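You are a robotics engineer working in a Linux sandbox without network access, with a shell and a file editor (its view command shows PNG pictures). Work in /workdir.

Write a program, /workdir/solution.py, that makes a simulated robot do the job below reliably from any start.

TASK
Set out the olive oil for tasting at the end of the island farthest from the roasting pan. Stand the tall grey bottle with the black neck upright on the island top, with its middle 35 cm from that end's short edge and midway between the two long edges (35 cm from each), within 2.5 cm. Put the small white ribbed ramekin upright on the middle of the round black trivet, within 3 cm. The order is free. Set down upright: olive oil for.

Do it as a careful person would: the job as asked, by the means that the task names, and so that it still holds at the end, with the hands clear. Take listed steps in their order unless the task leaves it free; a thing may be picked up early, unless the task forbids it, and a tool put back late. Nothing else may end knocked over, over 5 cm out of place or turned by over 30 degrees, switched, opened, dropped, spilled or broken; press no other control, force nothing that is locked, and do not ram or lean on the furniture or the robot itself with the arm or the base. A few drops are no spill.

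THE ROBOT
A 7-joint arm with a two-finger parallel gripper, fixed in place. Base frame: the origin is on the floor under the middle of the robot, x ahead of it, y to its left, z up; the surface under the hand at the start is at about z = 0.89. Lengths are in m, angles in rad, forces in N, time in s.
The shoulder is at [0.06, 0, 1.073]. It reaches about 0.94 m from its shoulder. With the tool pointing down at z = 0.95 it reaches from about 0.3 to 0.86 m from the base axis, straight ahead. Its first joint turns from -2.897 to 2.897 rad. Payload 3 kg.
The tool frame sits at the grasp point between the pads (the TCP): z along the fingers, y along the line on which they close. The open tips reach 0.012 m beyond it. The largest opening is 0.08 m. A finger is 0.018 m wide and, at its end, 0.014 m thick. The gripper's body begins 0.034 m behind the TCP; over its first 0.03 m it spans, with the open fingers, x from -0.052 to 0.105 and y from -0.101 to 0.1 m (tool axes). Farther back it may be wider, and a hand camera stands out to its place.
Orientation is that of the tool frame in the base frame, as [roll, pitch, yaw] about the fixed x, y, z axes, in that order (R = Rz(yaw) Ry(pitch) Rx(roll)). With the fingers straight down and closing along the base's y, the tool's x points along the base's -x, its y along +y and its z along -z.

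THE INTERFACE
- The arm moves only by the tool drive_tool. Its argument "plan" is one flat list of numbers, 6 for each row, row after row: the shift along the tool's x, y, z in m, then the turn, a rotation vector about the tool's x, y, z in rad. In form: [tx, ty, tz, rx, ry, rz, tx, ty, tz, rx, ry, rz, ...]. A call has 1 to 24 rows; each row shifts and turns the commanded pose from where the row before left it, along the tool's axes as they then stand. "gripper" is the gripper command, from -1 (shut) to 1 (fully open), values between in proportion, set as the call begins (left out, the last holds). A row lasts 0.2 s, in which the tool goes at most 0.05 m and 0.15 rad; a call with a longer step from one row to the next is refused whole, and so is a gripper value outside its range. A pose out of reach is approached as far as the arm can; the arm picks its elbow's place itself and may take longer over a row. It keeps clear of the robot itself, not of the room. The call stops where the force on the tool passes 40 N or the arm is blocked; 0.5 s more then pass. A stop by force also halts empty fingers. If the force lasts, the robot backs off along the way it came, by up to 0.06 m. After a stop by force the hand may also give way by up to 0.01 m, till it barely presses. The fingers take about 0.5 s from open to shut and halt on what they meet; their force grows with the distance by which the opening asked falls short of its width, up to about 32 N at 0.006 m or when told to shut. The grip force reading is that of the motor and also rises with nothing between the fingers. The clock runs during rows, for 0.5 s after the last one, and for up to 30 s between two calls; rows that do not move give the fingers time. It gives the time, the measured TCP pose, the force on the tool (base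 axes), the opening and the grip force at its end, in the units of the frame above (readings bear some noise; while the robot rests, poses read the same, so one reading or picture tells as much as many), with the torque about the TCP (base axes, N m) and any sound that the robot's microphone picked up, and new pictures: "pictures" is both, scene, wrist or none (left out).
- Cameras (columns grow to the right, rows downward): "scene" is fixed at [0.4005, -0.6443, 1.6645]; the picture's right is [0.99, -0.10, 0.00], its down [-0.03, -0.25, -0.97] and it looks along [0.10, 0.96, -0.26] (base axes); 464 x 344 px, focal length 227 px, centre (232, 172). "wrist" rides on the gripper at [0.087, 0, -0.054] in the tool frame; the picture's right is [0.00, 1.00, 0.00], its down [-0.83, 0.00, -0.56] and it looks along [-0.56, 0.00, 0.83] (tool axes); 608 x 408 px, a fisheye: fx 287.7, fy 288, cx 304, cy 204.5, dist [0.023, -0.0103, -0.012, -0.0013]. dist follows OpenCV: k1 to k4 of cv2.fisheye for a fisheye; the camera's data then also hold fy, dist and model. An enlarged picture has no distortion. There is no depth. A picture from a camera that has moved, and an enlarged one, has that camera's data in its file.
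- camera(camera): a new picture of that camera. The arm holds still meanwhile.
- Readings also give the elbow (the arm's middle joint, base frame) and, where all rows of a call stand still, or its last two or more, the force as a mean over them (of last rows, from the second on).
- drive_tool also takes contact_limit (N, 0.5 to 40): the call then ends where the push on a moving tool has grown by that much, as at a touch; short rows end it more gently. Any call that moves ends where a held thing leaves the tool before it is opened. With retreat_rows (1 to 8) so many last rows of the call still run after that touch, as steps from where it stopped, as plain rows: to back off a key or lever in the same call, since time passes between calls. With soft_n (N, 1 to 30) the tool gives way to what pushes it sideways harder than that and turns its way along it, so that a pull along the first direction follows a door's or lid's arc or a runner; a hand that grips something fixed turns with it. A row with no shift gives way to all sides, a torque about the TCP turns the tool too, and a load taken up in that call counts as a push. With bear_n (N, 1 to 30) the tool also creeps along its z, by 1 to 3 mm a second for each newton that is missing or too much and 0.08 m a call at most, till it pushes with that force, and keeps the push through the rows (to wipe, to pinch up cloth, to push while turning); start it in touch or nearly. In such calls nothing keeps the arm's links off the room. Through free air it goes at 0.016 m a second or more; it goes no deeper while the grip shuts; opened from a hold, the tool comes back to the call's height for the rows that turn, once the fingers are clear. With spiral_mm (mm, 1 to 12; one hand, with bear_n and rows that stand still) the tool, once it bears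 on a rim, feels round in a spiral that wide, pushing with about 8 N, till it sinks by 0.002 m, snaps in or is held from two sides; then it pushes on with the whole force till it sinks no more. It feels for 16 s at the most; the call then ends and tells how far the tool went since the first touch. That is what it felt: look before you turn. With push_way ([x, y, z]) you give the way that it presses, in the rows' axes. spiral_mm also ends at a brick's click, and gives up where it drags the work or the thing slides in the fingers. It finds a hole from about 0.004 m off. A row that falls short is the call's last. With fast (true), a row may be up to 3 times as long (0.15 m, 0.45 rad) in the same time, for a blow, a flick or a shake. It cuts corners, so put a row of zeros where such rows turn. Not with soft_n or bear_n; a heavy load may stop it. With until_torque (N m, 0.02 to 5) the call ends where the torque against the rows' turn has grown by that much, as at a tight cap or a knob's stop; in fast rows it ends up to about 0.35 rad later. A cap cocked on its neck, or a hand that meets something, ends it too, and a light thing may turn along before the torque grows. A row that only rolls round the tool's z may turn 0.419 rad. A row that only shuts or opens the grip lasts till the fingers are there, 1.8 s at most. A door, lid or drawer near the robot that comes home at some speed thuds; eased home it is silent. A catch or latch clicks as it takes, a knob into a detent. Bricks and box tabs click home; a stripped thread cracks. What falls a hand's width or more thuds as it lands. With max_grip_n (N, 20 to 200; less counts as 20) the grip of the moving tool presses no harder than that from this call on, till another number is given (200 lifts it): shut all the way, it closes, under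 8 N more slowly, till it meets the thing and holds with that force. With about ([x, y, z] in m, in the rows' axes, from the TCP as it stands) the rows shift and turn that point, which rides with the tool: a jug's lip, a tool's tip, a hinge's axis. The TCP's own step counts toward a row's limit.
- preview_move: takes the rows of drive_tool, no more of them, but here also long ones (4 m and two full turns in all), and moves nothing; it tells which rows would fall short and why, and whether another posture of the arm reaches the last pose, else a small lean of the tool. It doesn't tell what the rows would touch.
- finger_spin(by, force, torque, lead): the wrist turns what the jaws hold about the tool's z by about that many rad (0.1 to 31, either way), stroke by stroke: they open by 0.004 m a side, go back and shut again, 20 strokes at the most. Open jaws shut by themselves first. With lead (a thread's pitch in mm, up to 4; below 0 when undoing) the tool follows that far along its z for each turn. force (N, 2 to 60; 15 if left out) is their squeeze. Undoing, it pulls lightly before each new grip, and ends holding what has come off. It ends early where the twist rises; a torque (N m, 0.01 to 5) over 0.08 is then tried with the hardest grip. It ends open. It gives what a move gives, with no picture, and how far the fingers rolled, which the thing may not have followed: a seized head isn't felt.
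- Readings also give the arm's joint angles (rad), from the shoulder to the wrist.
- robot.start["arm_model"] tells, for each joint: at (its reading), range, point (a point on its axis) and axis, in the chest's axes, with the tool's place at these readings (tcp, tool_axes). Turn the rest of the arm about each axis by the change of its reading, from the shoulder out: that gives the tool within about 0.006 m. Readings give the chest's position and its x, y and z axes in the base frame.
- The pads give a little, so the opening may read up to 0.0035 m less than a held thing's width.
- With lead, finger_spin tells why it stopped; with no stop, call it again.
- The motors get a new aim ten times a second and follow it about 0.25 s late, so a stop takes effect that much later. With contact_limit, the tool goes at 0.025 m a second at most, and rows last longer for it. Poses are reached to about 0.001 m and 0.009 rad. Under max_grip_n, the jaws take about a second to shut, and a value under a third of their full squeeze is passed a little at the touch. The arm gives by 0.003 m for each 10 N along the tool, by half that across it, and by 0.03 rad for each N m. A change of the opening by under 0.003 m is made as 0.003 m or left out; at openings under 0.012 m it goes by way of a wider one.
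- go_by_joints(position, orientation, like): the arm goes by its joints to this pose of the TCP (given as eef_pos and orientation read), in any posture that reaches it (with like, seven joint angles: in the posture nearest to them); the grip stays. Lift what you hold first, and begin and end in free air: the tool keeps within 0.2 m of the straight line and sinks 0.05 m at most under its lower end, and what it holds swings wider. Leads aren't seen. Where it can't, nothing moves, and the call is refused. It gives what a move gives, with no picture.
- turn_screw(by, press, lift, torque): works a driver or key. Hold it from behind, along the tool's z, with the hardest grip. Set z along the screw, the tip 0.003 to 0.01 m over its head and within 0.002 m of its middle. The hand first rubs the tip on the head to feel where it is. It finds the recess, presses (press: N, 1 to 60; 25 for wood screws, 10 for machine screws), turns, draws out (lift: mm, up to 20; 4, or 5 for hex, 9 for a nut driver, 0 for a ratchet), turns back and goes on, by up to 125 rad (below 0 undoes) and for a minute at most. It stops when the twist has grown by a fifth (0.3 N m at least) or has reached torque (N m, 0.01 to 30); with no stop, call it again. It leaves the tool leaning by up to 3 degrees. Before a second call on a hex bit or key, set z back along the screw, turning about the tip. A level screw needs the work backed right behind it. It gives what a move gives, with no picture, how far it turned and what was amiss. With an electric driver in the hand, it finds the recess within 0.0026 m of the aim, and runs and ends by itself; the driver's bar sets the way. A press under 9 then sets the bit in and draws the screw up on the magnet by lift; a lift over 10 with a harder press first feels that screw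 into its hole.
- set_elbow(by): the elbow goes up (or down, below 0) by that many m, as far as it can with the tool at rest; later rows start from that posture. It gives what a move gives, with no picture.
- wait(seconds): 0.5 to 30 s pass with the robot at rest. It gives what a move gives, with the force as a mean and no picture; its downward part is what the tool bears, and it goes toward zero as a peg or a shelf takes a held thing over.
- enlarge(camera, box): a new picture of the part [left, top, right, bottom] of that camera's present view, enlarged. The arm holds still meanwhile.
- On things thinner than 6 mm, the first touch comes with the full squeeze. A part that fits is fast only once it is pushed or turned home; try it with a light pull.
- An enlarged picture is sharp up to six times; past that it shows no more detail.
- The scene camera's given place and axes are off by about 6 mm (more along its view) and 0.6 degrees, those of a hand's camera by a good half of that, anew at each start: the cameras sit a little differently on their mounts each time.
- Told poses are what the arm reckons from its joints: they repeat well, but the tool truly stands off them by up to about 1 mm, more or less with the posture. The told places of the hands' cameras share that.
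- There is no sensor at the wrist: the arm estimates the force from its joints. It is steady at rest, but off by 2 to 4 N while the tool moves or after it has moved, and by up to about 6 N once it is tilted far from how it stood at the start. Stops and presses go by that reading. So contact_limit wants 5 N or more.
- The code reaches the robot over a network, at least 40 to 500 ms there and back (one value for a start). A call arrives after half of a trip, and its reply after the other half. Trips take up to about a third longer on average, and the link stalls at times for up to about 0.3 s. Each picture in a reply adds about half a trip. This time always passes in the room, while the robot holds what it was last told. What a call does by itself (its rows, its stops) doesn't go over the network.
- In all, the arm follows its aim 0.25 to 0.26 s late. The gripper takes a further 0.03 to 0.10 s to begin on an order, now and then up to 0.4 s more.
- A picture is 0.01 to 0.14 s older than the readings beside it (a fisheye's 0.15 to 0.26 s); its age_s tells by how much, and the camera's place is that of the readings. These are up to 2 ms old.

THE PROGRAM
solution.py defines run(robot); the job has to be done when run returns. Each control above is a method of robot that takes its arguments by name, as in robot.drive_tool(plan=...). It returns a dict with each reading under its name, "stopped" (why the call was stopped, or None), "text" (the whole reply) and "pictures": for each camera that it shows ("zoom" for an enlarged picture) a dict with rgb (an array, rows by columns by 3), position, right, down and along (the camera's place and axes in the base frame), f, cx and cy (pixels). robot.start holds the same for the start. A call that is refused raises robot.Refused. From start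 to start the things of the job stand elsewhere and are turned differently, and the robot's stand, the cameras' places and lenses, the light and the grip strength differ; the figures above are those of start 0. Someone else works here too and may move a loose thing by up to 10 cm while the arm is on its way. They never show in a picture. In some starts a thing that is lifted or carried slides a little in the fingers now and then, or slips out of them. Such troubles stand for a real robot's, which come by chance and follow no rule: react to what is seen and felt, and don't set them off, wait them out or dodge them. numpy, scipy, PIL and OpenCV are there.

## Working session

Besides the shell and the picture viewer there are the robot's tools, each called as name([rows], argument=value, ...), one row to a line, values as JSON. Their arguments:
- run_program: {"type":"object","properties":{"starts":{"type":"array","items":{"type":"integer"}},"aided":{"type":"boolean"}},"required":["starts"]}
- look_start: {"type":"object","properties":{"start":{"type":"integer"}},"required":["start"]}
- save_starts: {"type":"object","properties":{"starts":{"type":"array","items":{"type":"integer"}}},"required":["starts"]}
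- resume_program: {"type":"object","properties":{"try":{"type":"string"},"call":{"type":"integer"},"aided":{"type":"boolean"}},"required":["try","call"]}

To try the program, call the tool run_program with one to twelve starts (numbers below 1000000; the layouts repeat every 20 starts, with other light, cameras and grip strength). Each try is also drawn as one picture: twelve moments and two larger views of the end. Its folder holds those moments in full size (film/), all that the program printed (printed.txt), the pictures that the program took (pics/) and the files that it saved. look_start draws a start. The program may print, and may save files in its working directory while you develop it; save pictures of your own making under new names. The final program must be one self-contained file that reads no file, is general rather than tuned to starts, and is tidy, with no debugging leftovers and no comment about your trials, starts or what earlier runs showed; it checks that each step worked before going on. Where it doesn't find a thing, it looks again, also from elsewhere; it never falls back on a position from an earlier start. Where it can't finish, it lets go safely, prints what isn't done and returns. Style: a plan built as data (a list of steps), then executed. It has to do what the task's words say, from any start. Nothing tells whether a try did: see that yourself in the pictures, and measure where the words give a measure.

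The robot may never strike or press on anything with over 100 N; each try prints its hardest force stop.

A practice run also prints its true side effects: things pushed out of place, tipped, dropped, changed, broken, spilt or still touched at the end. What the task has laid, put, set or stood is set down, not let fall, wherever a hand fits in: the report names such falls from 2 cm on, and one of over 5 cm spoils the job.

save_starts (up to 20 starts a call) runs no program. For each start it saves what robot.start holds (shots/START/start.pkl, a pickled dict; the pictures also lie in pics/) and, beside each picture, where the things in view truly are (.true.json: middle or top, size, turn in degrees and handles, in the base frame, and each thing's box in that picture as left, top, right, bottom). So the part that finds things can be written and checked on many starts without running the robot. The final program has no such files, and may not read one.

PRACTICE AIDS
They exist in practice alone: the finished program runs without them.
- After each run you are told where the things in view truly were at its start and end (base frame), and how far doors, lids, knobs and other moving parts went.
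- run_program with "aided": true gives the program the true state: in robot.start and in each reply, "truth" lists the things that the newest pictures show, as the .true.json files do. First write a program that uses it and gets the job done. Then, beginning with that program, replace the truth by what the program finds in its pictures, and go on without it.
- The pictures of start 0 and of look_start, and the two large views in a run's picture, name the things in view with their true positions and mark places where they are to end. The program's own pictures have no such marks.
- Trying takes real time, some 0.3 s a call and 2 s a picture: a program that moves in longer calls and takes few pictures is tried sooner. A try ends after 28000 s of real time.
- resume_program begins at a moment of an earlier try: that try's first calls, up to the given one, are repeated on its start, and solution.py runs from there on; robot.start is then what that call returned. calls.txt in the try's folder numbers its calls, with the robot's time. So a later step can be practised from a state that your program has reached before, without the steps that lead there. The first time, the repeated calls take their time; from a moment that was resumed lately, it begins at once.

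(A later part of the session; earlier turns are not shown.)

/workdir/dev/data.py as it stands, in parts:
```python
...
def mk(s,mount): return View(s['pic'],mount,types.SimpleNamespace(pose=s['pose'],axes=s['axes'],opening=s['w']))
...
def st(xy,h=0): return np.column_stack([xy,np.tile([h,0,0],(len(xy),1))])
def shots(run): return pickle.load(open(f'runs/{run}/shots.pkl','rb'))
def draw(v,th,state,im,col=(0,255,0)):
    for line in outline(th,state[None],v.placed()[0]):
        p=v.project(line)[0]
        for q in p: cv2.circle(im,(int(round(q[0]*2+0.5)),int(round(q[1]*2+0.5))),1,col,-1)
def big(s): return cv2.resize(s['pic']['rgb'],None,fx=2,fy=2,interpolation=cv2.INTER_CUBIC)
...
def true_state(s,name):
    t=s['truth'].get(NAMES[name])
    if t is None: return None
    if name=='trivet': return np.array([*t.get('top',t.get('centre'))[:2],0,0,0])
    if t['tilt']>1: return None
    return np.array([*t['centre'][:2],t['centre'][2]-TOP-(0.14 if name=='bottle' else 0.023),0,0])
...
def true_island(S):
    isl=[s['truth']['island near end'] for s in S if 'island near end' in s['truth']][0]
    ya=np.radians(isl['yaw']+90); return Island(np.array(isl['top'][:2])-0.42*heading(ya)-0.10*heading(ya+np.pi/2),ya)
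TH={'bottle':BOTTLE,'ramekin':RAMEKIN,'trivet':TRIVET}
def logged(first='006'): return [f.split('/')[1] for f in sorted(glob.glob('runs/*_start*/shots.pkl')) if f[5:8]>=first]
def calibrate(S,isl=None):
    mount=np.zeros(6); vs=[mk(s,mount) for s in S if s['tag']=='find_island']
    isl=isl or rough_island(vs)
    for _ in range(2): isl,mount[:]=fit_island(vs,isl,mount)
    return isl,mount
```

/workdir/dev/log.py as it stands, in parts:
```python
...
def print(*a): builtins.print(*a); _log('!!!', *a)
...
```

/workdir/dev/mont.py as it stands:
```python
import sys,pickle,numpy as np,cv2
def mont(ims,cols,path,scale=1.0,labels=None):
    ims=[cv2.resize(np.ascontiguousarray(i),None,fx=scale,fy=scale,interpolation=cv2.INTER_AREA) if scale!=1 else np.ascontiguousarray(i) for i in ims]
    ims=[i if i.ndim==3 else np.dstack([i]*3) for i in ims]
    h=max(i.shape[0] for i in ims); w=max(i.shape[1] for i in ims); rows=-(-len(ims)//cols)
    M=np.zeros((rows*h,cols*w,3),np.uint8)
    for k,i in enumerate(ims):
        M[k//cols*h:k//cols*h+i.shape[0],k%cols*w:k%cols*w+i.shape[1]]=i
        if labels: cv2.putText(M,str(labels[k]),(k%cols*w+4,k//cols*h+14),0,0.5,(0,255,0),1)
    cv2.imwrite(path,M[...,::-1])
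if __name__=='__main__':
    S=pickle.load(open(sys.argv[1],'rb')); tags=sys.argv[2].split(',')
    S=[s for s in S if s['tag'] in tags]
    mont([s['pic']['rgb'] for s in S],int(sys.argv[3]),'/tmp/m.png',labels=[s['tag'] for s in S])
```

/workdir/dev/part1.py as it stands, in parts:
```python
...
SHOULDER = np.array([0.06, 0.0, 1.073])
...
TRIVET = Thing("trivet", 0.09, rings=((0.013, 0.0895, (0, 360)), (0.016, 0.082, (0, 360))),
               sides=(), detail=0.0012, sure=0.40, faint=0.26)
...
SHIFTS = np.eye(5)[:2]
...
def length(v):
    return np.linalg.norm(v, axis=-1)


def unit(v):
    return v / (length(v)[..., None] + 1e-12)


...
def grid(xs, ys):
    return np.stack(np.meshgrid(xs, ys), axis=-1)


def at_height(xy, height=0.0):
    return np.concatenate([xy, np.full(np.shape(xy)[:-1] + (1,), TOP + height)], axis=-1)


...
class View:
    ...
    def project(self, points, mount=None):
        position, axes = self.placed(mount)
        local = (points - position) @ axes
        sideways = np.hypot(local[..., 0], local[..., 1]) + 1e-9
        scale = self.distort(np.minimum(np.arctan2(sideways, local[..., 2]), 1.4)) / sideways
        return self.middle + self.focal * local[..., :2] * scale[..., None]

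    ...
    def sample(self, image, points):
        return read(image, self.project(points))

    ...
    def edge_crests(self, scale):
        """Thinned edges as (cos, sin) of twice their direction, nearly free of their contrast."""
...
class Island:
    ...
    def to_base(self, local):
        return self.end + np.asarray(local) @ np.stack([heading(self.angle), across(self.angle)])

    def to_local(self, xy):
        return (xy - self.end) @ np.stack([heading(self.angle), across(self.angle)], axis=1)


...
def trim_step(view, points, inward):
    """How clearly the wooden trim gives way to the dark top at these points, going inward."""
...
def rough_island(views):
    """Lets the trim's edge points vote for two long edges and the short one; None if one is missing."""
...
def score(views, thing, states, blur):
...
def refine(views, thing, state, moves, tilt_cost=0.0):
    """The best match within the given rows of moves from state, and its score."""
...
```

run_program(starts=[26,40,41,42,43,44,45,46,47,48,49,50], aided=true)

```text
start 26: the program ran to its end; ended at 151 s after 129 calls; force stops 0; side effects: none; picture: runs/013_start26/film.png
truly, at the start (base frame, m): olive oil bottle middle [-0.001, 0.585, 1.03], turned -71.0 degrees; island near end top [0.37, 0.81, 0.89], turned -90.0 degrees; ramekin middle [0.349, 0.515, 0.913], turned -176.0 degrees; trivet top [0.655, 0.466, 0.908], turned 146.0 degrees
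truly, at the end (base frame, m): olive oil bottle middle [0.3, 0.711, 1.03], turned -81.0 degrees; island near end top [0.37, 0.81, 0.89], turned -90.0 degrees; ramekin middle [0.652, 0.464, 0.931], turned 174.0 degrees; trivet top [0.655, 0.466, 0.908], turned 146.0 degrees
truly, parts that move: dial turns from 0 (shut) to 355 (open) degrees: 0 at the start, 0 to 0 on the way, 0 at the end; kitchen scale tare button slides from 0 (shut) to 2 (open) mm: -0 at the start, -0 to -0 on the way, -0 at the end; towel drawer slides from 0 (shut) to 400 (open) mm: 0 at the start, 0 to 0 on the way, 0 at the end; cutlery drawer slides from 0 (shut) to 400 (open) mm: 0 at the start, 0 to 0 on the way, 0 at the end
Done: the bottle at its place on the island.
Done: the ramekin on the middle of the trivet.

start 40: the program ran to its end; ended at 163 s after 153 calls; force stops 0; side effects: none; picture: runs/013_start40/film.png
truly, at the start (base frame, m): olive oil bottle middle [0.195, 0.435, 1.03], turned 151.0 degrees; island near end top [0.32, 0.76, 0.89], turned -90.0 degrees; ramekin middle [0.307, 0.383, 0.913], turned -173.0 degrees; trivet top [0.697, 0.421, 0.908], turned 123.0 degrees
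truly, at the end (base frame, m): olive oil bottle middle [0.253, 0.658, 1.03], turned 152.0 degrees; island near end top [0.32, 0.76, 0.89], turned -90.0 degrees; ramekin middle [0.699, 0.418, 0.931], turned 177.0 degrees; trivet top [0.697, 0.421, 0.908], turned 123.0 degrees
truly, parts that move: dial turns from 0 (shut) to 355 (open) degrees: 0 at the start, 0 to 0 on the way, 0 at the end; kitchen scale tare button slides from 0 (shut) to 2 (open) mm: -0 at the start, -0 to -0 on the way, -0 at the end
carry ramekin: it has shifted in the fingers
Done: the bottle at its place on the island.
Done: the ramekin on the middle of the trivet.

start 41: the program ran to its end; ended at 164 s after 119 calls; force stops 0; side effects: none; picture: runs/013_start41/film.png
truly, at the start (base frame, m): olive oil bottle middle [0.1, 0.599, 1.03], turned 167.0 degrees; island near end top [0.32, 0.76, 0.89], turned -90.0 degrees; ramekin middle [0.337, 0.393, 0.913], turned 55.0 degrees; trivet top [0.644, 0.464, 0.908], turned 63.0 degrees
truly, at the end (base frame, m): olive oil bottle middle [0.25, 0.661, 1.03], turned 169.0 degrees; island near end top [0.32, 0.76, 0.89], turned -90.0 degrees; ramekin middle [0.643, 0.461, 0.931], turned 53.0 degrees; trivet top [0.644, 0.464, 0.908], turned 63.0 degrees
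truly, parts that move: dial turns from 0 (shut) to 355 (open) degrees: 0 at the start, 0 to 0 on the way, 0 at the end; kitchen scale tare button slides from 0 (shut) to 2 (open) mm: -0 at the start, -0 to -0 on the way, -0 at the end; towel drawer slides from 0 (shut) to 400 (open) mm: 0 at the start, 0 to 0 on the way, 0 at the end; cutlery drawer slides from 0 (shut) to 400 (open) mm: 0 at the start, 0 to 0 on the way, 0 at the end
Done: the bottle at its place on the island.
Done: the ramekin on the middle of the trivet.

start 42: the program ran to its end; ended at 194 s after 157 calls; force stops 0; side effects: none; picture: runs/013_start42/film.png
truly, at the start (base frame, m): olive oil bottle middle [0.03, 0.341, 1.03], turned -94.0 degrees; island near end top [0.42, 0.76, 0.89], turned -90.0 degrees; ramekin middle [0.342, 0.549, 0.913], turned 39.0 degrees; trivet top [0.75, 0.455, 0.908], turned -128.0 degrees
truly, at the end (base frame, m): olive oil bottle middle [0.353, 0.659, 1.03], turned -95.0 degrees; ramekin middle [0.75, 0.454, 0.931], turned -4.0 degrees; trivet top [0.75, 0.455, 0.908], turned -128.0 degrees
truly, parts that move: dial turns from 0 (shut) to 355 (open) degrees: 0 at the start, 0 to 0 on the way, 0 at the end; kitchen scale tare button slides from 0 (shut) to 2 (open) mm: -0 at the start, -0 to -0 on the way, -0 at the end
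approach ramekin: it has been moved
Done: the bottle at its place on the island.
Done: the ramekin on the middle of the trivet.

start 43: the program ran to its end; ended at 174 s after 169 calls; force stops 0; side effects: none; picture: runs/013_start43/film.png
truly, at the start (base frame, m): olive oil bottle middle [0.022, 0.5, 1.03], turned -86.0 degrees; island near end top [0.42, 0.76, 0.89], turned -90.0 degrees; ramekin middle [0.429, 0.428, 0.913], turned -88.0 degrees; trivet top [0.687, 0.429, 0.908], turned -51.0 degrees; dial middle [0.1, 0.66, 0.938], turned to 0.0 degrees (shut 0.0, open 355.0); kitchen timer middle [0.1, 0.66, 0.907], turned -10.0 degrees
truly, at the end (base frame, m): olive oil bottle middle [0.351, 0.661, 1.03], turned -87.0 degrees; ramekin middle [0.688, 0.427, 0.931], turned -101.0 degrees; trivet top [0.687, 0.429, 0.908], turned -51.0 degrees
truly, parts that move: dial turns from 0 (shut) to 355 (open) degrees: 0 at the start, 0 to 0 on the way, 0 at the end; kitchen scale tare button slides from 0 (shut) to 2 (open) mm: -0 at the start, -0 to -0 on the way, -0 at the end
carry ramekin: it has shifted in the fingers
lift ramekin: it has shifted in the fingers
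Done: the bottle at its place on the island.
Done: the ramekin on the middle of the trivet.

start 44: the program ran to its end; ended at 159 s after 121 calls; force stops 0; side effects: none; picture: runs/013_start44/film.png
truly, at the start (base frame, m): olive oil bottle middle [0.228, 0.619, 1.03], turned 51.0 degrees; island near end top [0.42, 0.76, 0.89], turned -90.0 degrees; ramekin middle [0.325, 0.459, 0.913], turned -61.0 degrees; trivet top [0.686, 0.49, 0.908], turned -167.0 degrees; dial middle [0.1, 0.66, 0.938], turned to 0.0 degrees (shut 0.0, open 355.0); kitchen timer middle [0.1, 0.66, 0.907], turned -10.0 degrees
truly, at the end (base frame, m): olive oil bottle middle [0.352, 0.664, 1.03], turned 43.0 degrees; island near end top [0.42, 0.76, 0.89], turned -90.0 degrees; ramekin middle [0.687, 0.489, 0.931], turned -73.0 degrees; trivet top [0.686, 0.49, 0.908], turned -167.0 degrees
truly, parts that move: dial turns from 0 (shut) to 355 (open) degrees: 0 at the start, 0 to 0 on the way, 0 at the end; kitchen scale tare button slides from 0 (shut) to 2 (open) mm: -0 at the start, -0 to -0 on the way, -0 at the end; towel drawer slides from 0 (shut) to 400 (open) mm: 0 at the start, 0 to 0 on the way, 0 at the end; cutlery drawer slides from 0 (shut) to 400 (open) mm: 0 at the start, 0 to 0 on the way, 0 at the end
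Done: the bottle at its place on the island.
Done: the ramekin on the middle of the trivet.

start 45: the program ran to its end; ended at 175 s after 139 calls; force stops 0; side effects: none; picture: runs/013_start45/film.png
truly, at the start (base frame, m): olive oil bottle middle [0.205, 0.564, 1.03], turned 78.0 degrees; island near end top [0.32, 0.76, 0.89], turned -90.0 degrees; ramekin middle [0.294, 0.371, 0.913], turned -45.0 degrees; trivet top [0.764, 0.516, 0.908], turned 116.0 degrees
truly, at the end (base frame, m): olive oil bottle middle [0.253, 0.66, 1.03], turned 76.0 degrees; island near end top [0.32, 0.76, 0.89], turned -90.0 degrees; ramekin middle [0.764, 0.514, 0.931], turned -49.0 degrees; trivet top [0.764, 0.516, 0.908], turned 116.0 degrees
truly, parts that move: dial turns from 0 (shut) to 355 (open) degrees: 0 at the start, 0 to 0 on the way, 0 at the end; kitchen scale tare button slides from 0 (shut) to 2 (open) mm: -0 at the start, -0 to -0 on the way, -0 at the end; towel drawer slides from 0 (shut) to 400 (open) mm: 0 at the start, 0 to 0 on the way, 0 at the end; cutlery drawer slides from 0 (shut) to 400 (open) mm: 0 at the start, 0 to 0 on the way, 0 at the end
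lift ramekin: it has shifted in the fingers
Done: the bottle at its place on the island.
Done: the ramekin on the middle of the trivet.

start 46: the program ran to its end; ended at 171 s after 149 calls; force stops 0; side effects: none; picture: runs/013_start46/film.png
truly, at the start (base frame, m): olive oil bottle middle [-0.001, 0.585, 1.03], turned -71.0 degrees; island near end top [0.37, 0.81, 0.89], turned -90.0 degrees; ramekin middle [0.349, 0.515, 0.913], turned -176.0 degrees; trivet top [0.655, 0.466, 0.908], turned 146.0 degrees
truly, at the end (base frame, m): olive oil bottle middle [0.304, 0.71, 1.03], turned -82.0 degrees; island near end top [0.37, 0.81, 0.89], turned -90.0 degrees; ramekin middle [0.655, 0.464, 0.931], turned 179.0 degrees; trivet top [0.655, 0.466, 0.908], turned 146.0 degrees
truly, parts that move: dial turns from 0 (shut) to 355 (open) degrees: 0 at the start, 0 to 0 on the way, 0 at the end; kitchen scale tare button slides from 0 (shut) to 2 (open) mm: -0 at the start, -0 to -0 on the way, -0 at the end
carry ramekin: it has shifted in the fingers
Done: the bottle at its place on the island.
Done: the ramekin on the middle of the trivet.

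start 47: the program ran to its end; ended at 188 s after 131 calls; force stops 0; side effects: none; picture: runs/013_start47/film.png
truly, at the start (base frame, m): olive oil bottle middle [0.089, 0.426, 1.03], turned 24.0 degrees; island near end top [0.37, 0.71, 0.89], turned -90.0 degrees; ramekin middle [0.181, 0.309, 0.913], turned 39.0 degrees; trivet top [0.534, 0.419, 0.908], turned -98.0 degrees; trivet middle [0.534, 0.419, 0.899], turned -98.0 degrees; dial middle [0.05, 0.61, 0.938], turned to 0.0 degrees (shut 0.0, open 355.0); kitchen timer middle [0.05, 0.61, 0.907], turned -10.0 degrees; kitchen scale tare button middle [0.175, 0.734, 0.909], slid to -0.0 (shut 0.0, open 0.002); tongs middle [0.494, 0.713, 0.905], turned -94.0 degrees
truly, at the end (base frame, m): olive oil bottle middle [0.302, 0.611, 1.03], turned 21.0 degrees; island near end top [0.37, 0.71, 0.89], turned -90.0 degrees; ramekin middle [0.533, 0.419, 0.931], turned 38.0 degrees; trivet top [0.534, 0.419, 0.908], turned -98.0 degrees
truly, parts that move: dial turns from 0 (shut) to 355 (open) degrees: 0 at the start, 0 to 0 on the way, 0 at the end; kitchen scale tare button slides from 0 (shut) to 2 (open) mm: -0 at the start, -0 to -0 on the way, -0 at the end; towel drawer slides from 0 (shut) to 400 (open) mm: 0 at the start, 0 to 0 on the way, 0 at the end
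Done: the bottle at its place on the island.
Done: the ramekin on the middle of the trivet.

start 48: the program ran to its end; ended at 141 s after 115 calls; force stops 0; side effects: none; picture: runs/013_start48/film.png
truly, at the start (base frame, m): olive oil bottle middle [0.154, 0.625, 1.03], turned 59.0 degrees; island near end top [0.37, 0.76, 0.89], turned -90.0 degrees; ramekin middle [0.294, 0.507, 0.913], turned -134.0 degrees; trivet top [0.546, 0.459, 0.908], turned -64.0 degrees; dial middle [0.05, 0.66, 0.938], turned to 0.0 degrees (shut 0.0, open 355.0); kitchen timer middle [0.05, 0.66, 0.907], turned -10.0 degrees
truly, at the end (base frame, m): olive oil bottle middle [0.306, 0.66, 1.03], turned 62.0 degrees; island near end top [0.37, 0.76, 0.89], turned -90.0 degrees; ramekin middle [0.548, 0.457, 0.931], turned -143.0 degrees; trivet top [0.546, 0.459, 0.908], turned -64.0 degrees
truly, parts that move: dial turns from 0 (shut) to 355 (open) degrees: 0 at the start, 0 to 0 on the way, 0 at the end; kitchen scale tare button slides from 0 (shut) to 2 (open) mm: -0 at the start, -0 to -0 on the way, -0 at the end
Done: the bottle at its place on the island.
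Done: the ramekin on the middle of the trivet.

start 49: the program ran to its end; ended at 133 s after 121 calls; force stops 0; side effects: none; picture: runs/013_start49/film.png
truly, at the start (base frame, m): olive oil bottle middle [0.179, 0.489, 1.03], turned -24.0 degrees; island near end top [0.37, 0.76, 0.89], turned -90.0 degrees; ramekin middle [0.432, 0.507, 0.913], turned 145.0 degrees; trivet top [0.806, 0.474, 0.908], turned 130.0 degrees
truly, at the end (base frame, m): olive oil bottle middle [0.303, 0.659, 1.03], turned -29.0 degrees; island near end top [0.37, 0.76, 0.89], turned -90.0 degrees; ramekin middle [0.804, 0.471, 0.931], turned 134.0 degrees; trivet top [0.806, 0.474, 0.908], turned 130.0 degrees
truly, parts that move: dial turns from 0 (shut) to 355 (open) degrees: 0 at the start, 0 to 0 on the way, 0 at the end; kitchen scale tare button slides from 0 (shut) to 2 (open) mm: -0 at the start, -0 to -0 on the way, -0 at the end
Done: the bottle at its place on the island.
Done: the ramekin on the middle of the trivet.

start 50: the program ran to its end; ended at 782 s after 458 calls; force stops 0; side effects: none; picture: runs/013_start50/film.png
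truly, at the start (base frame, m): olive oil bottle middle [0.111, 0.62, 1.03], turned 51.0 degrees; island near end top [0.32, 0.71, 0.89], turned -90.0 degrees; ramekin middle [0.336, 0.487, 0.913], turned -19.0 degrees; trivet top [0.62, 0.383, 0.908], turned 56.0 degrees
truly, at the end (base frame, m): olive oil bottle middle [0.111, 0.62, 1.03], turned 51.0 degrees; island near end top [0.32, 0.71, 0.89], turned -90.0 degrees; ramekin middle [0.336, 0.487, 0.913], turned -19.0 degrees; trivet top [0.62, 0.383, 0.908], turned 56.0 degrees; dial middle [0.0, 0.61, 0.938], turned to 0.0 degrees (shut 0.0, open 355.0); kitchen scale tare button middle [0.125, 0.734, 0.909], slid to -0.0 (shut 0.0, open 0.002)
truly, parts that move: dial turns from 0 (shut) to 355 (open) degrees: 0 at the start, 0 to 0 on the way, 0 at the end; kitchen scale tare button slides from 0 (shut) to 2 (open) mm: -0 at the start, -0 to -0 on the way, -0 at the end
find things: not found: trivet
find things: not found: trivet
find things: not found: trivet
find things: not found: trivet
find things: not found: trivet
find things: not found: trivet
find things: not found: trivet
find things: not found: trivet
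find things: not found: trivet
find things: not found: trivet
find things: not found: trivet
find things: not found: trivet
find things: not found: trivet
find things: not found: trivet
find things: not found: trivet
Not done: the bottle at its place on the island.
Not done: the ramekin on the middle of the trivet.
```

```bash
cd /workdir && sed -e 's/(array(//; s/]), /] /' runs/013_start50/log.txt | cut -c1-150 | head -20; cat > /tmp/t.py <<'EOF'
S=shots('013_start50'); ims=[]
for k in (1,2,3,5,6,7):
    s=S[k]; v=mk(s,S[-1]['mount']); t=true_state(s,'trivet')
    c=v.project(at_height(t[:2])[None])[0]*2; x,y=int(c[0]),int(c[1]); x=max(x,150); y=max(y,150)
    im=big(s); ims.append(im[y-150:y+150,x-150:x+150].copy())
    e=length(v.edge_crests(1)); e=cv2.resize((e*255).clip(0,255).astype(np.uint8),None,fx=2,fy=2,interpolation=cv2.INTER_NEAREST); e=np.dstack([e]*3); draw(v,TRIVET,t,e,(255,0,0)); ims.append(e[y-150:y+150,x-150:x+150])
    print(k,refine([v],TRIVET,t,0.005*SHIFTS))
mont(ims,4,'/tmp/m.png',1.25)
EOF
cat dev/part1.py dev/part2.py dev/data.py /tmp/t.py > /tmp/run.py && python /tmp/run.py
```

```text
== find_island t 0.0 [0.386 0.142 1.267 0.    0.   ]
== find_things t 27.6 [0.458 0.335 1.36  3.846 0.445]
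   #4 search trivet 5 [0.079 0.857 0.    0.    0.   ] q 0.29 true [0.62 , 0.383] None, 0.0)
   #4 search ramekin 5 [0.336 0.487 0.    0.    0.   ] q 0.82 true [0.336, 0.487] 0, 0.0)
   #4 search bottle 5 [0.11  0.621 0.    0.    0.   ] q 0.50 true [0.111, 0.62 ] 0, 0.0)
   #5 search trivet 3 [0.072 0.857 0.    0.    0.   ] q 0.27 true [0.62 , 0.383] None, 0.0)
   #6 search trivet 3 [0.074 0.858 0.    0.    0.   ] q 0.24 true [0.62 , 0.383] None, 0.0)
   #7 search trivet 3 [0.07  0.865 0.    0.    0.   ] q 0.23 true [0.62 , 0.383] None, 0.0)
!!! find things: not found: trivet
== find_things t 54.5 [0.243 0.55  1.299 4.393 0.501]
   #10 search trivet 3 [0.071 0.867 0.    0.    0.   ] q 0.24 true [0.62 , 0.383] None, 0.0)
   #10 search ramekin 3 [0.336 0.485 0.    0.    0.   ] q 0.77 true [0.336, 0.487] 0, 0.0)
   #10 search bottle 3 [0.111 0.62  0.    0.    0.   ] q 0.56 true [0.111, 0.62 ] 0, 0.0)
   #11 search trivet 3 [0.07  0.864 0.    0.    0.   ] q 0.23 true [0.62 , 0.383] None, 0.0)
   #12 search trivet 3 [0.073 0.861 0.    0.    0.   ] q 0.22 true [0.62 , 0.383] None, 0.0)
   #13 search trivet 3 [0.072 0.862 0.    0.    0.   ] q 0.22 true [0.62 , 0.383] None, 0.0)
!!! find things: not found: trivet
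== find_things t 106.6 [0.242 0.551 1.3   4.396 0.504]
   #16 search trivet 3 [0.071 0.866 0.    0.    0.   ] q 0.24 true [0.62 , 0.383] None, 0.0)
   #16 search ramekin 3 [0.336 0.485 0.    0.    0.   ] q 0.77 true [0.336, 0.487] 0, 0.0)
1 (array([0.62 , 0.382, 0.   , 0.   , 0.   ]), np.float64(0.5368438605080385))
2 (array([0.62 , 0.382, 0.   , 0.   , 0.   ]), np.float64(0.5213348614002842))
3 (array([0.621, 0.382, 0.   , 0.   , 0.   ]), np.float64(0.5059636151814286))
5 (array([0.621, 0.381, 0.   , 0.   , 0.   ]), np.float64(0.6092123081894291))
6 (array([0.62 , 0.383, 0.   , 0.   , 0.   ]), np.float64(0.0))
7 (array([0.621, 0.381, 0.   , 0.   , 0.   ]), np.float64(0.5704925009914436))
```

View /tmp/m.png

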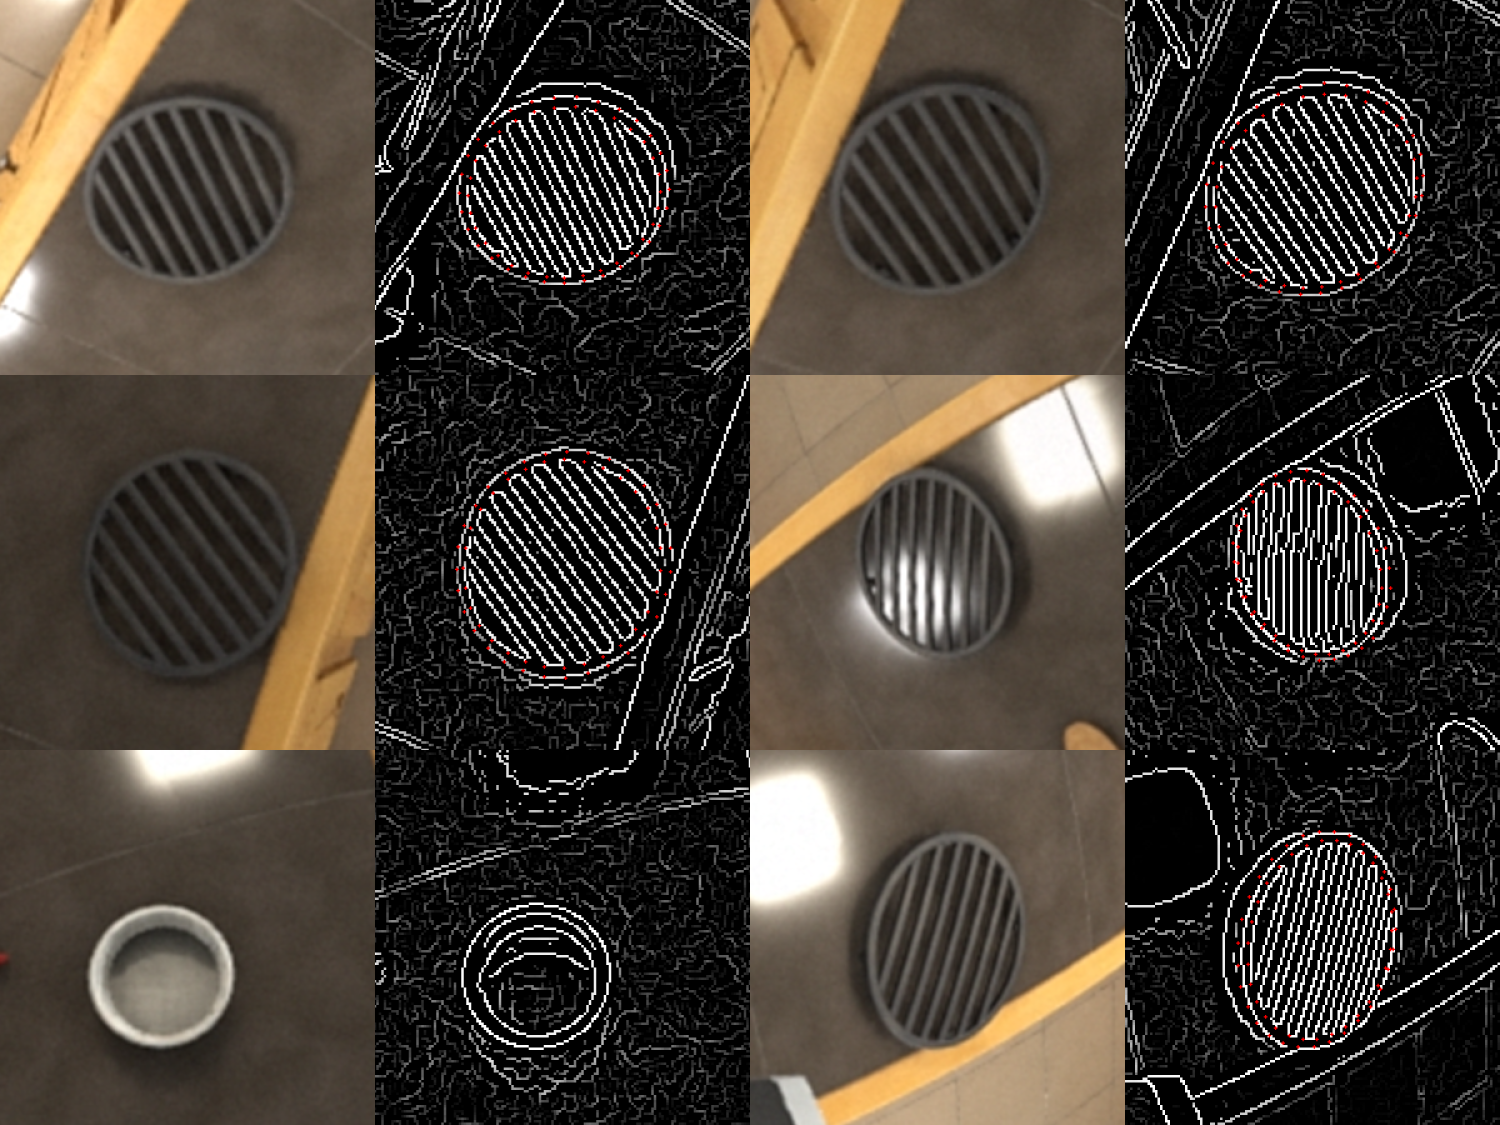

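```bash
cd /workdir && cat > /tmp/t.py <<'EOF'
from multiprocessing import Pool
cv2.setNumThreads(1)
np.set_printoptions(precision=2)
BL=(4.0,3.0,2.4,1.8)
def job(run):
    S=shots(run); isl,mount=calibrate(S); F=[s for s in S if s['tag']=='find_island']
    vs=[mk(s,mount) for s in F]
    spots=isl.to_base(grid(np.arange(0.02, 1.2, 0.005), np.arange(-0.33, 0.331, 0.005))).reshape(-1, 2); spots=spots[length(spots - SHOULDER[:2]) < 1.0]
    out=[]
    for n,th in TH.items():
        t=true_state(F[-1],n); d=length(spots-t[:2]); row=[]
        for b in BL:
            sc=score(vs,th,st(spots),b); row.append((sc[d<0.008].max(),sc[d>0.04].max(),(sc>sc[d<0.008].max()).sum()))
        out.append(row)
    return out
R=logged()
with Pool(2) as p: E=np.array(p.map(job,R))
for i,n in enumerate(TH):
    for j,b in enumerate(BL):
        e=E[:,i,j]; print(n,b,'true min/med %.2f %.2f'%(e[:,0].min(),np.median(e[:,0])),'false max/med %.2f %.2f'%(e[:,1].max(),np.median(e[:,1])),'margin min %.2f'%(e[:,0]-e[:,1]).min(),'worst ranks',np.sort(e[:,2])[-4:],R[np.argmin(e[:,0]-e[:,1])])
EOF
cat dev/part1.py dev/part2.py dev/data.py /tmp/t.py > /tmp/run.py && time python /tmp/run.py
```

```text
multiprocessing.pool.RemoteTraceback: 
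"""
Traceback (most recent call last):
  File "/tmp/run.py", line 1034, in job
    sc=score(vs,th,st(spots),b); row.append((sc[d<0.008].max(),sc[d>0.04].max(),(sc>sc[d<0.008].max()).sum()))
                                             ~~~~~~~~~~~~~~~^^
ValueError: zero-size array to reduction operation maximum which has no identity
"""

The above exception was the direct cause of the following exception:

Traceback (most recent call last):
  File "/tmp/run.py", line 1038, in <module>
    with Pool(2) as p: E=np.array(p.map(job,R))
                                  ~~~~~^^^^^^^
ValueError: zero-size array to reduction operation maximum which has no identity

real	3m17.833s
user	5m53.867s
sys	0m17.513s
```

```bash
cd /workdir && cat > /tmp/t.py <<'EOF'
C={}
for run in logged():
    S=shots(run); isl,mount=calibrate(S); F=[s for s in S if s['tag']=='find_island']; T=true_island(S); C[run]=(isl.end,isl.angle,mount)
    print(run,len(F),'goal err %.1f'%(1000*length(isl.to_base([.35,0])-T.to_base([.35,0]))),[isl.to_local(true_state(F[-1],n)[:2]).round(2).tolist() for n in TH],[round(float(length(true_state(F[-1],n)[:2]-SHOULDER[:2])),2) for n in TH])
pickle.dump(C,open('dev/calib.pkl','wb'))
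EOF
cat dev/part1.py dev/part2.py dev/data.py /tmp/t.py > /tmp/run.py && time python /tmp/run.py
```

```text
006_start10 5 goal err 3.1 [[0.21, 0.01], [0.44, -0.13], [0.72, -0.23]] [0.62, 0.56, 0.68]
006_start11 4 goal err 2.4 [[0.16, -0.22], [0.37, -0.17], [0.56, -0.21]] [0.4, 0.51, 0.61]
007_start12 4 goal err 4.7 [[0.28, 0.02], [0.36, -0.19], [0.83, -0.13]] [0.7, 0.48, 0.66]
007_start13 4 goal err 0.7 [[0.05, -0.11], [0.27, -0.11], [0.57, -0.17]] [0.5, 0.54, 0.67]
007_start14 4 goal err 1.5 [[0.12, -0.13], [0.43, -0.15], [0.8, -0.12]] [0.49, 0.54, 0.81]
007_start16 4 goal err 2.7 [[0.05, -0.16], [0.31, -0.24], [0.82, -0.22]] [0.5, 0.46, 0.84]
007_start17 4 goal err 0.3 [[0.2, -0.16], [0.44, -0.22], [0.63, -0.17]] [0.52, 0.58, 0.75]
007_start18 4 goal err 2.1 [[0.08, -0.14], [0.42, -0.15], [0.76, -0.22]] [0.52, 0.6, 0.79]
007_start2 4 goal err 0.9 [[0.03, -0.32], [0.34, -0.11], [0.75, -0.2]] [0.34, 0.62, 0.83]
007_start9 4 goal err 3.7 [[0.23, -0.17], [0.48, -0.15], [0.85, -0.18]] [0.5, 0.63, 0.88]
008_start0 5 goal err 1.9 [[0.29, -0.22], [0.41, -0.28], [0.8, -0.24]] [0.46, 0.46, 0.76]
008_start16 5 goal err 3.5 [[0.05, -0.16], [0.31, -0.24], [0.82, -0.22]] [0.5, 0.46, 0.84]
008_start17 5 goal err 0.2 [[0.2, -0.16], [0.44, -0.22], [0.63, -0.17]] [0.52, 0.58, 0.75]
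008_start19 5 goal err 2.0 [[0.35, -0.12], [0.38, -0.26], [0.76, -0.26]] [0.61, 0.51, 0.81]
010_start21 5 goal err 2.9 [[0.2, -0.06], [0.43, -0.27], [0.74, -0.2]] [0.6, 0.48, 0.75]
010_start23 5 goal err 3.1 [[0.03, -0.16], [0.43, -0.23], [0.69, -0.23]] [0.5, 0.57, 0.76]
010_start25 5 goal err 1.9 [[0.3, -0.1], [0.39, -0.29], [0.86, -0.14]] [0.58, 0.44, 0.87]
010_start26 5 goal err 0.4 [[0.05, -0.12], [0.4, -0.19], [0.7, -0.24]] [0.59, 0.59, 0.76]
010_start28 5 goal err 3.1 [[0.2, -0.04], [0.34, -0.15], [0.59, -0.2]] [0.63, 0.56, 0.67]
010_start35 6 goal err 3.0 [[0.31, -0.24], [0.44, -0.19], [0.76, -0.23]] [0.42, 0.54, 0.76]
013_start26 5 goal err 1.5 [[0.05, -0.13], [0.4, -0.2], [0.7, -0.24]] [0.59, 0.59, 0.76]
013_start40 6 goal err 2.4 [[0.29, -0.22], [0.4, -0.28], [0.79, -0.24]] [0.46, 0.46, 0.76]
013_start41 5 goal err 2.4 [[0.2, -0.06], [0.44, -0.27], [0.74, -0.19]] [0.6, 0.48, 0.75]
013_start42 6 goal err 1.6 [[0.03, -0.32], [0.34, -0.11], [0.75, -0.21]] [0.34, 0.62, 0.83]
013_start43 5 goal err 1.5 [[0.02, -0.16], [0.43, -0.23], [0.69, -0.23]] [0.5, 0.57, 0.76]
013_start44 5 goal err 2.9 [[0.23, -0.04], [0.32, -0.2], [0.68, -0.17]] [0.64, 0.53, 0.79]
013_start45 5 goal err 2.4 [[0.3, -0.1], [0.39, -0.29], [0.86, -0.14]] [0.58, 0.44, 0.87]
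013_start46 5 goal err 2.6 [[0.05, -0.13], [0.4, -0.2], [0.7, -0.24]] [0.59, 0.59, 0.76]
013_start47 5 goal err 1.2 [[0.14, -0.18], [0.23, -0.3], [0.58, -0.19]] [0.43, 0.33, 0.63]
013_start48 5 goal err 3.2 [[0.2, -0.04], [0.34, -0.15], [0.59, -0.2]] [0.63, 0.56, 0.67]
013_start49 5 goal err 2.9 [[0.23, -0.17], [0.48, -0.15], [0.85, -0.18]] [0.5, 0.63, 0.88]
013_start50 5 goal err 31.9 [[0.46, -0.01], [0.23, 0.12], [-0.05, 0.23]] [0.62, 0.56, 0.68]
real	0m22.292s
user	0m21.141s
sys	0m1.747s
```

```bash
cd /workdir && grep -m2 island runs/013_start50/log.txt; cat > /tmp/t.py <<'EOF'
S=shots('013_start50'); F=[s for s in S if s['tag']=='find_island']; vs=[mk(s,np.zeros(6)) for s in F]
for n in range(2,6): print(n,F[n-1]['pose'],rough_island(vs[:n]))
cell=0.008; plane = SHOULDER[:2] + grid(*[np.arange(-1.2, 1.2, cell)] * 2); ims=[]
fine=SHOULDER[:2]+grid(np.arange(-0.5,1.1,0.0035),np.arange(1.2,0.0,-0.0035))
for view in vs:
    flat = view.sample(view.rgb, at_height(plane))
    warmth = cv2.GaussianBlur(flat[..., 0] - flat[..., 2], (0, 0), 1)
    inward = -unit(np.dstack([cv2.Sobel(warmth, cv2.CV_32F, 1, 0), cv2.Sobel(warmth, cv2.CV_32F, 0, 1)]))
    hits = trim_step(view, plane, inward) > 0.25
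    im=(view.sample(view.rgb,at_height(fine))*(view.sample(view.clear,at_height(fine))>0)[...,None]).astype(np.uint8)
    for p,nv in zip(plane[hits],inward[hits]):
        x,y=(p[0]-0.06+0.5)/0.0035,(1.2-p[1])/0.0035
        cv2.circle(im,(int(x),int(y)),1,(255,0,0) if nv[0]<-0.97 else (0,255,0) if nv[0]>0.97 else (0,128,255),-1)
    ims.append(im)
mont(ims,3,'/tmp/m.png')
EOF
cat dev/part1.py dev/part2.py dev/data.py /tmp/t.py > /tmp/run.py && time python /tmp/run.py
```

```text
== find_island t 0.0 [0.386 0.142 1.267 0.    0.   ]
!!! Not done: the bottle at its place on the island.
2 [0.461 0.244 1.38  0.542 0.094] Island(end=array([0.363, 0.628]), angle=np.float64(6.161012259539984))
3 [0.55  0.174 1.34  0.335 0.101] Island(end=array([0.581, 0.639]), angle=np.float64(3.3335788713091694))
4 [0.579 0.184 1.359 3.477 0.496] Island(end=array([0.589, 0.64 ]), angle=np.float64(3.3335788713091694))
5 [0.458 0.335 1.36  3.846 0.445] Island(end=array([0.577, 0.635]), angle=np.float64(3.2812189937493397))
real	0m1.295s
user	0m1.319s
sys	0m0.152s
```

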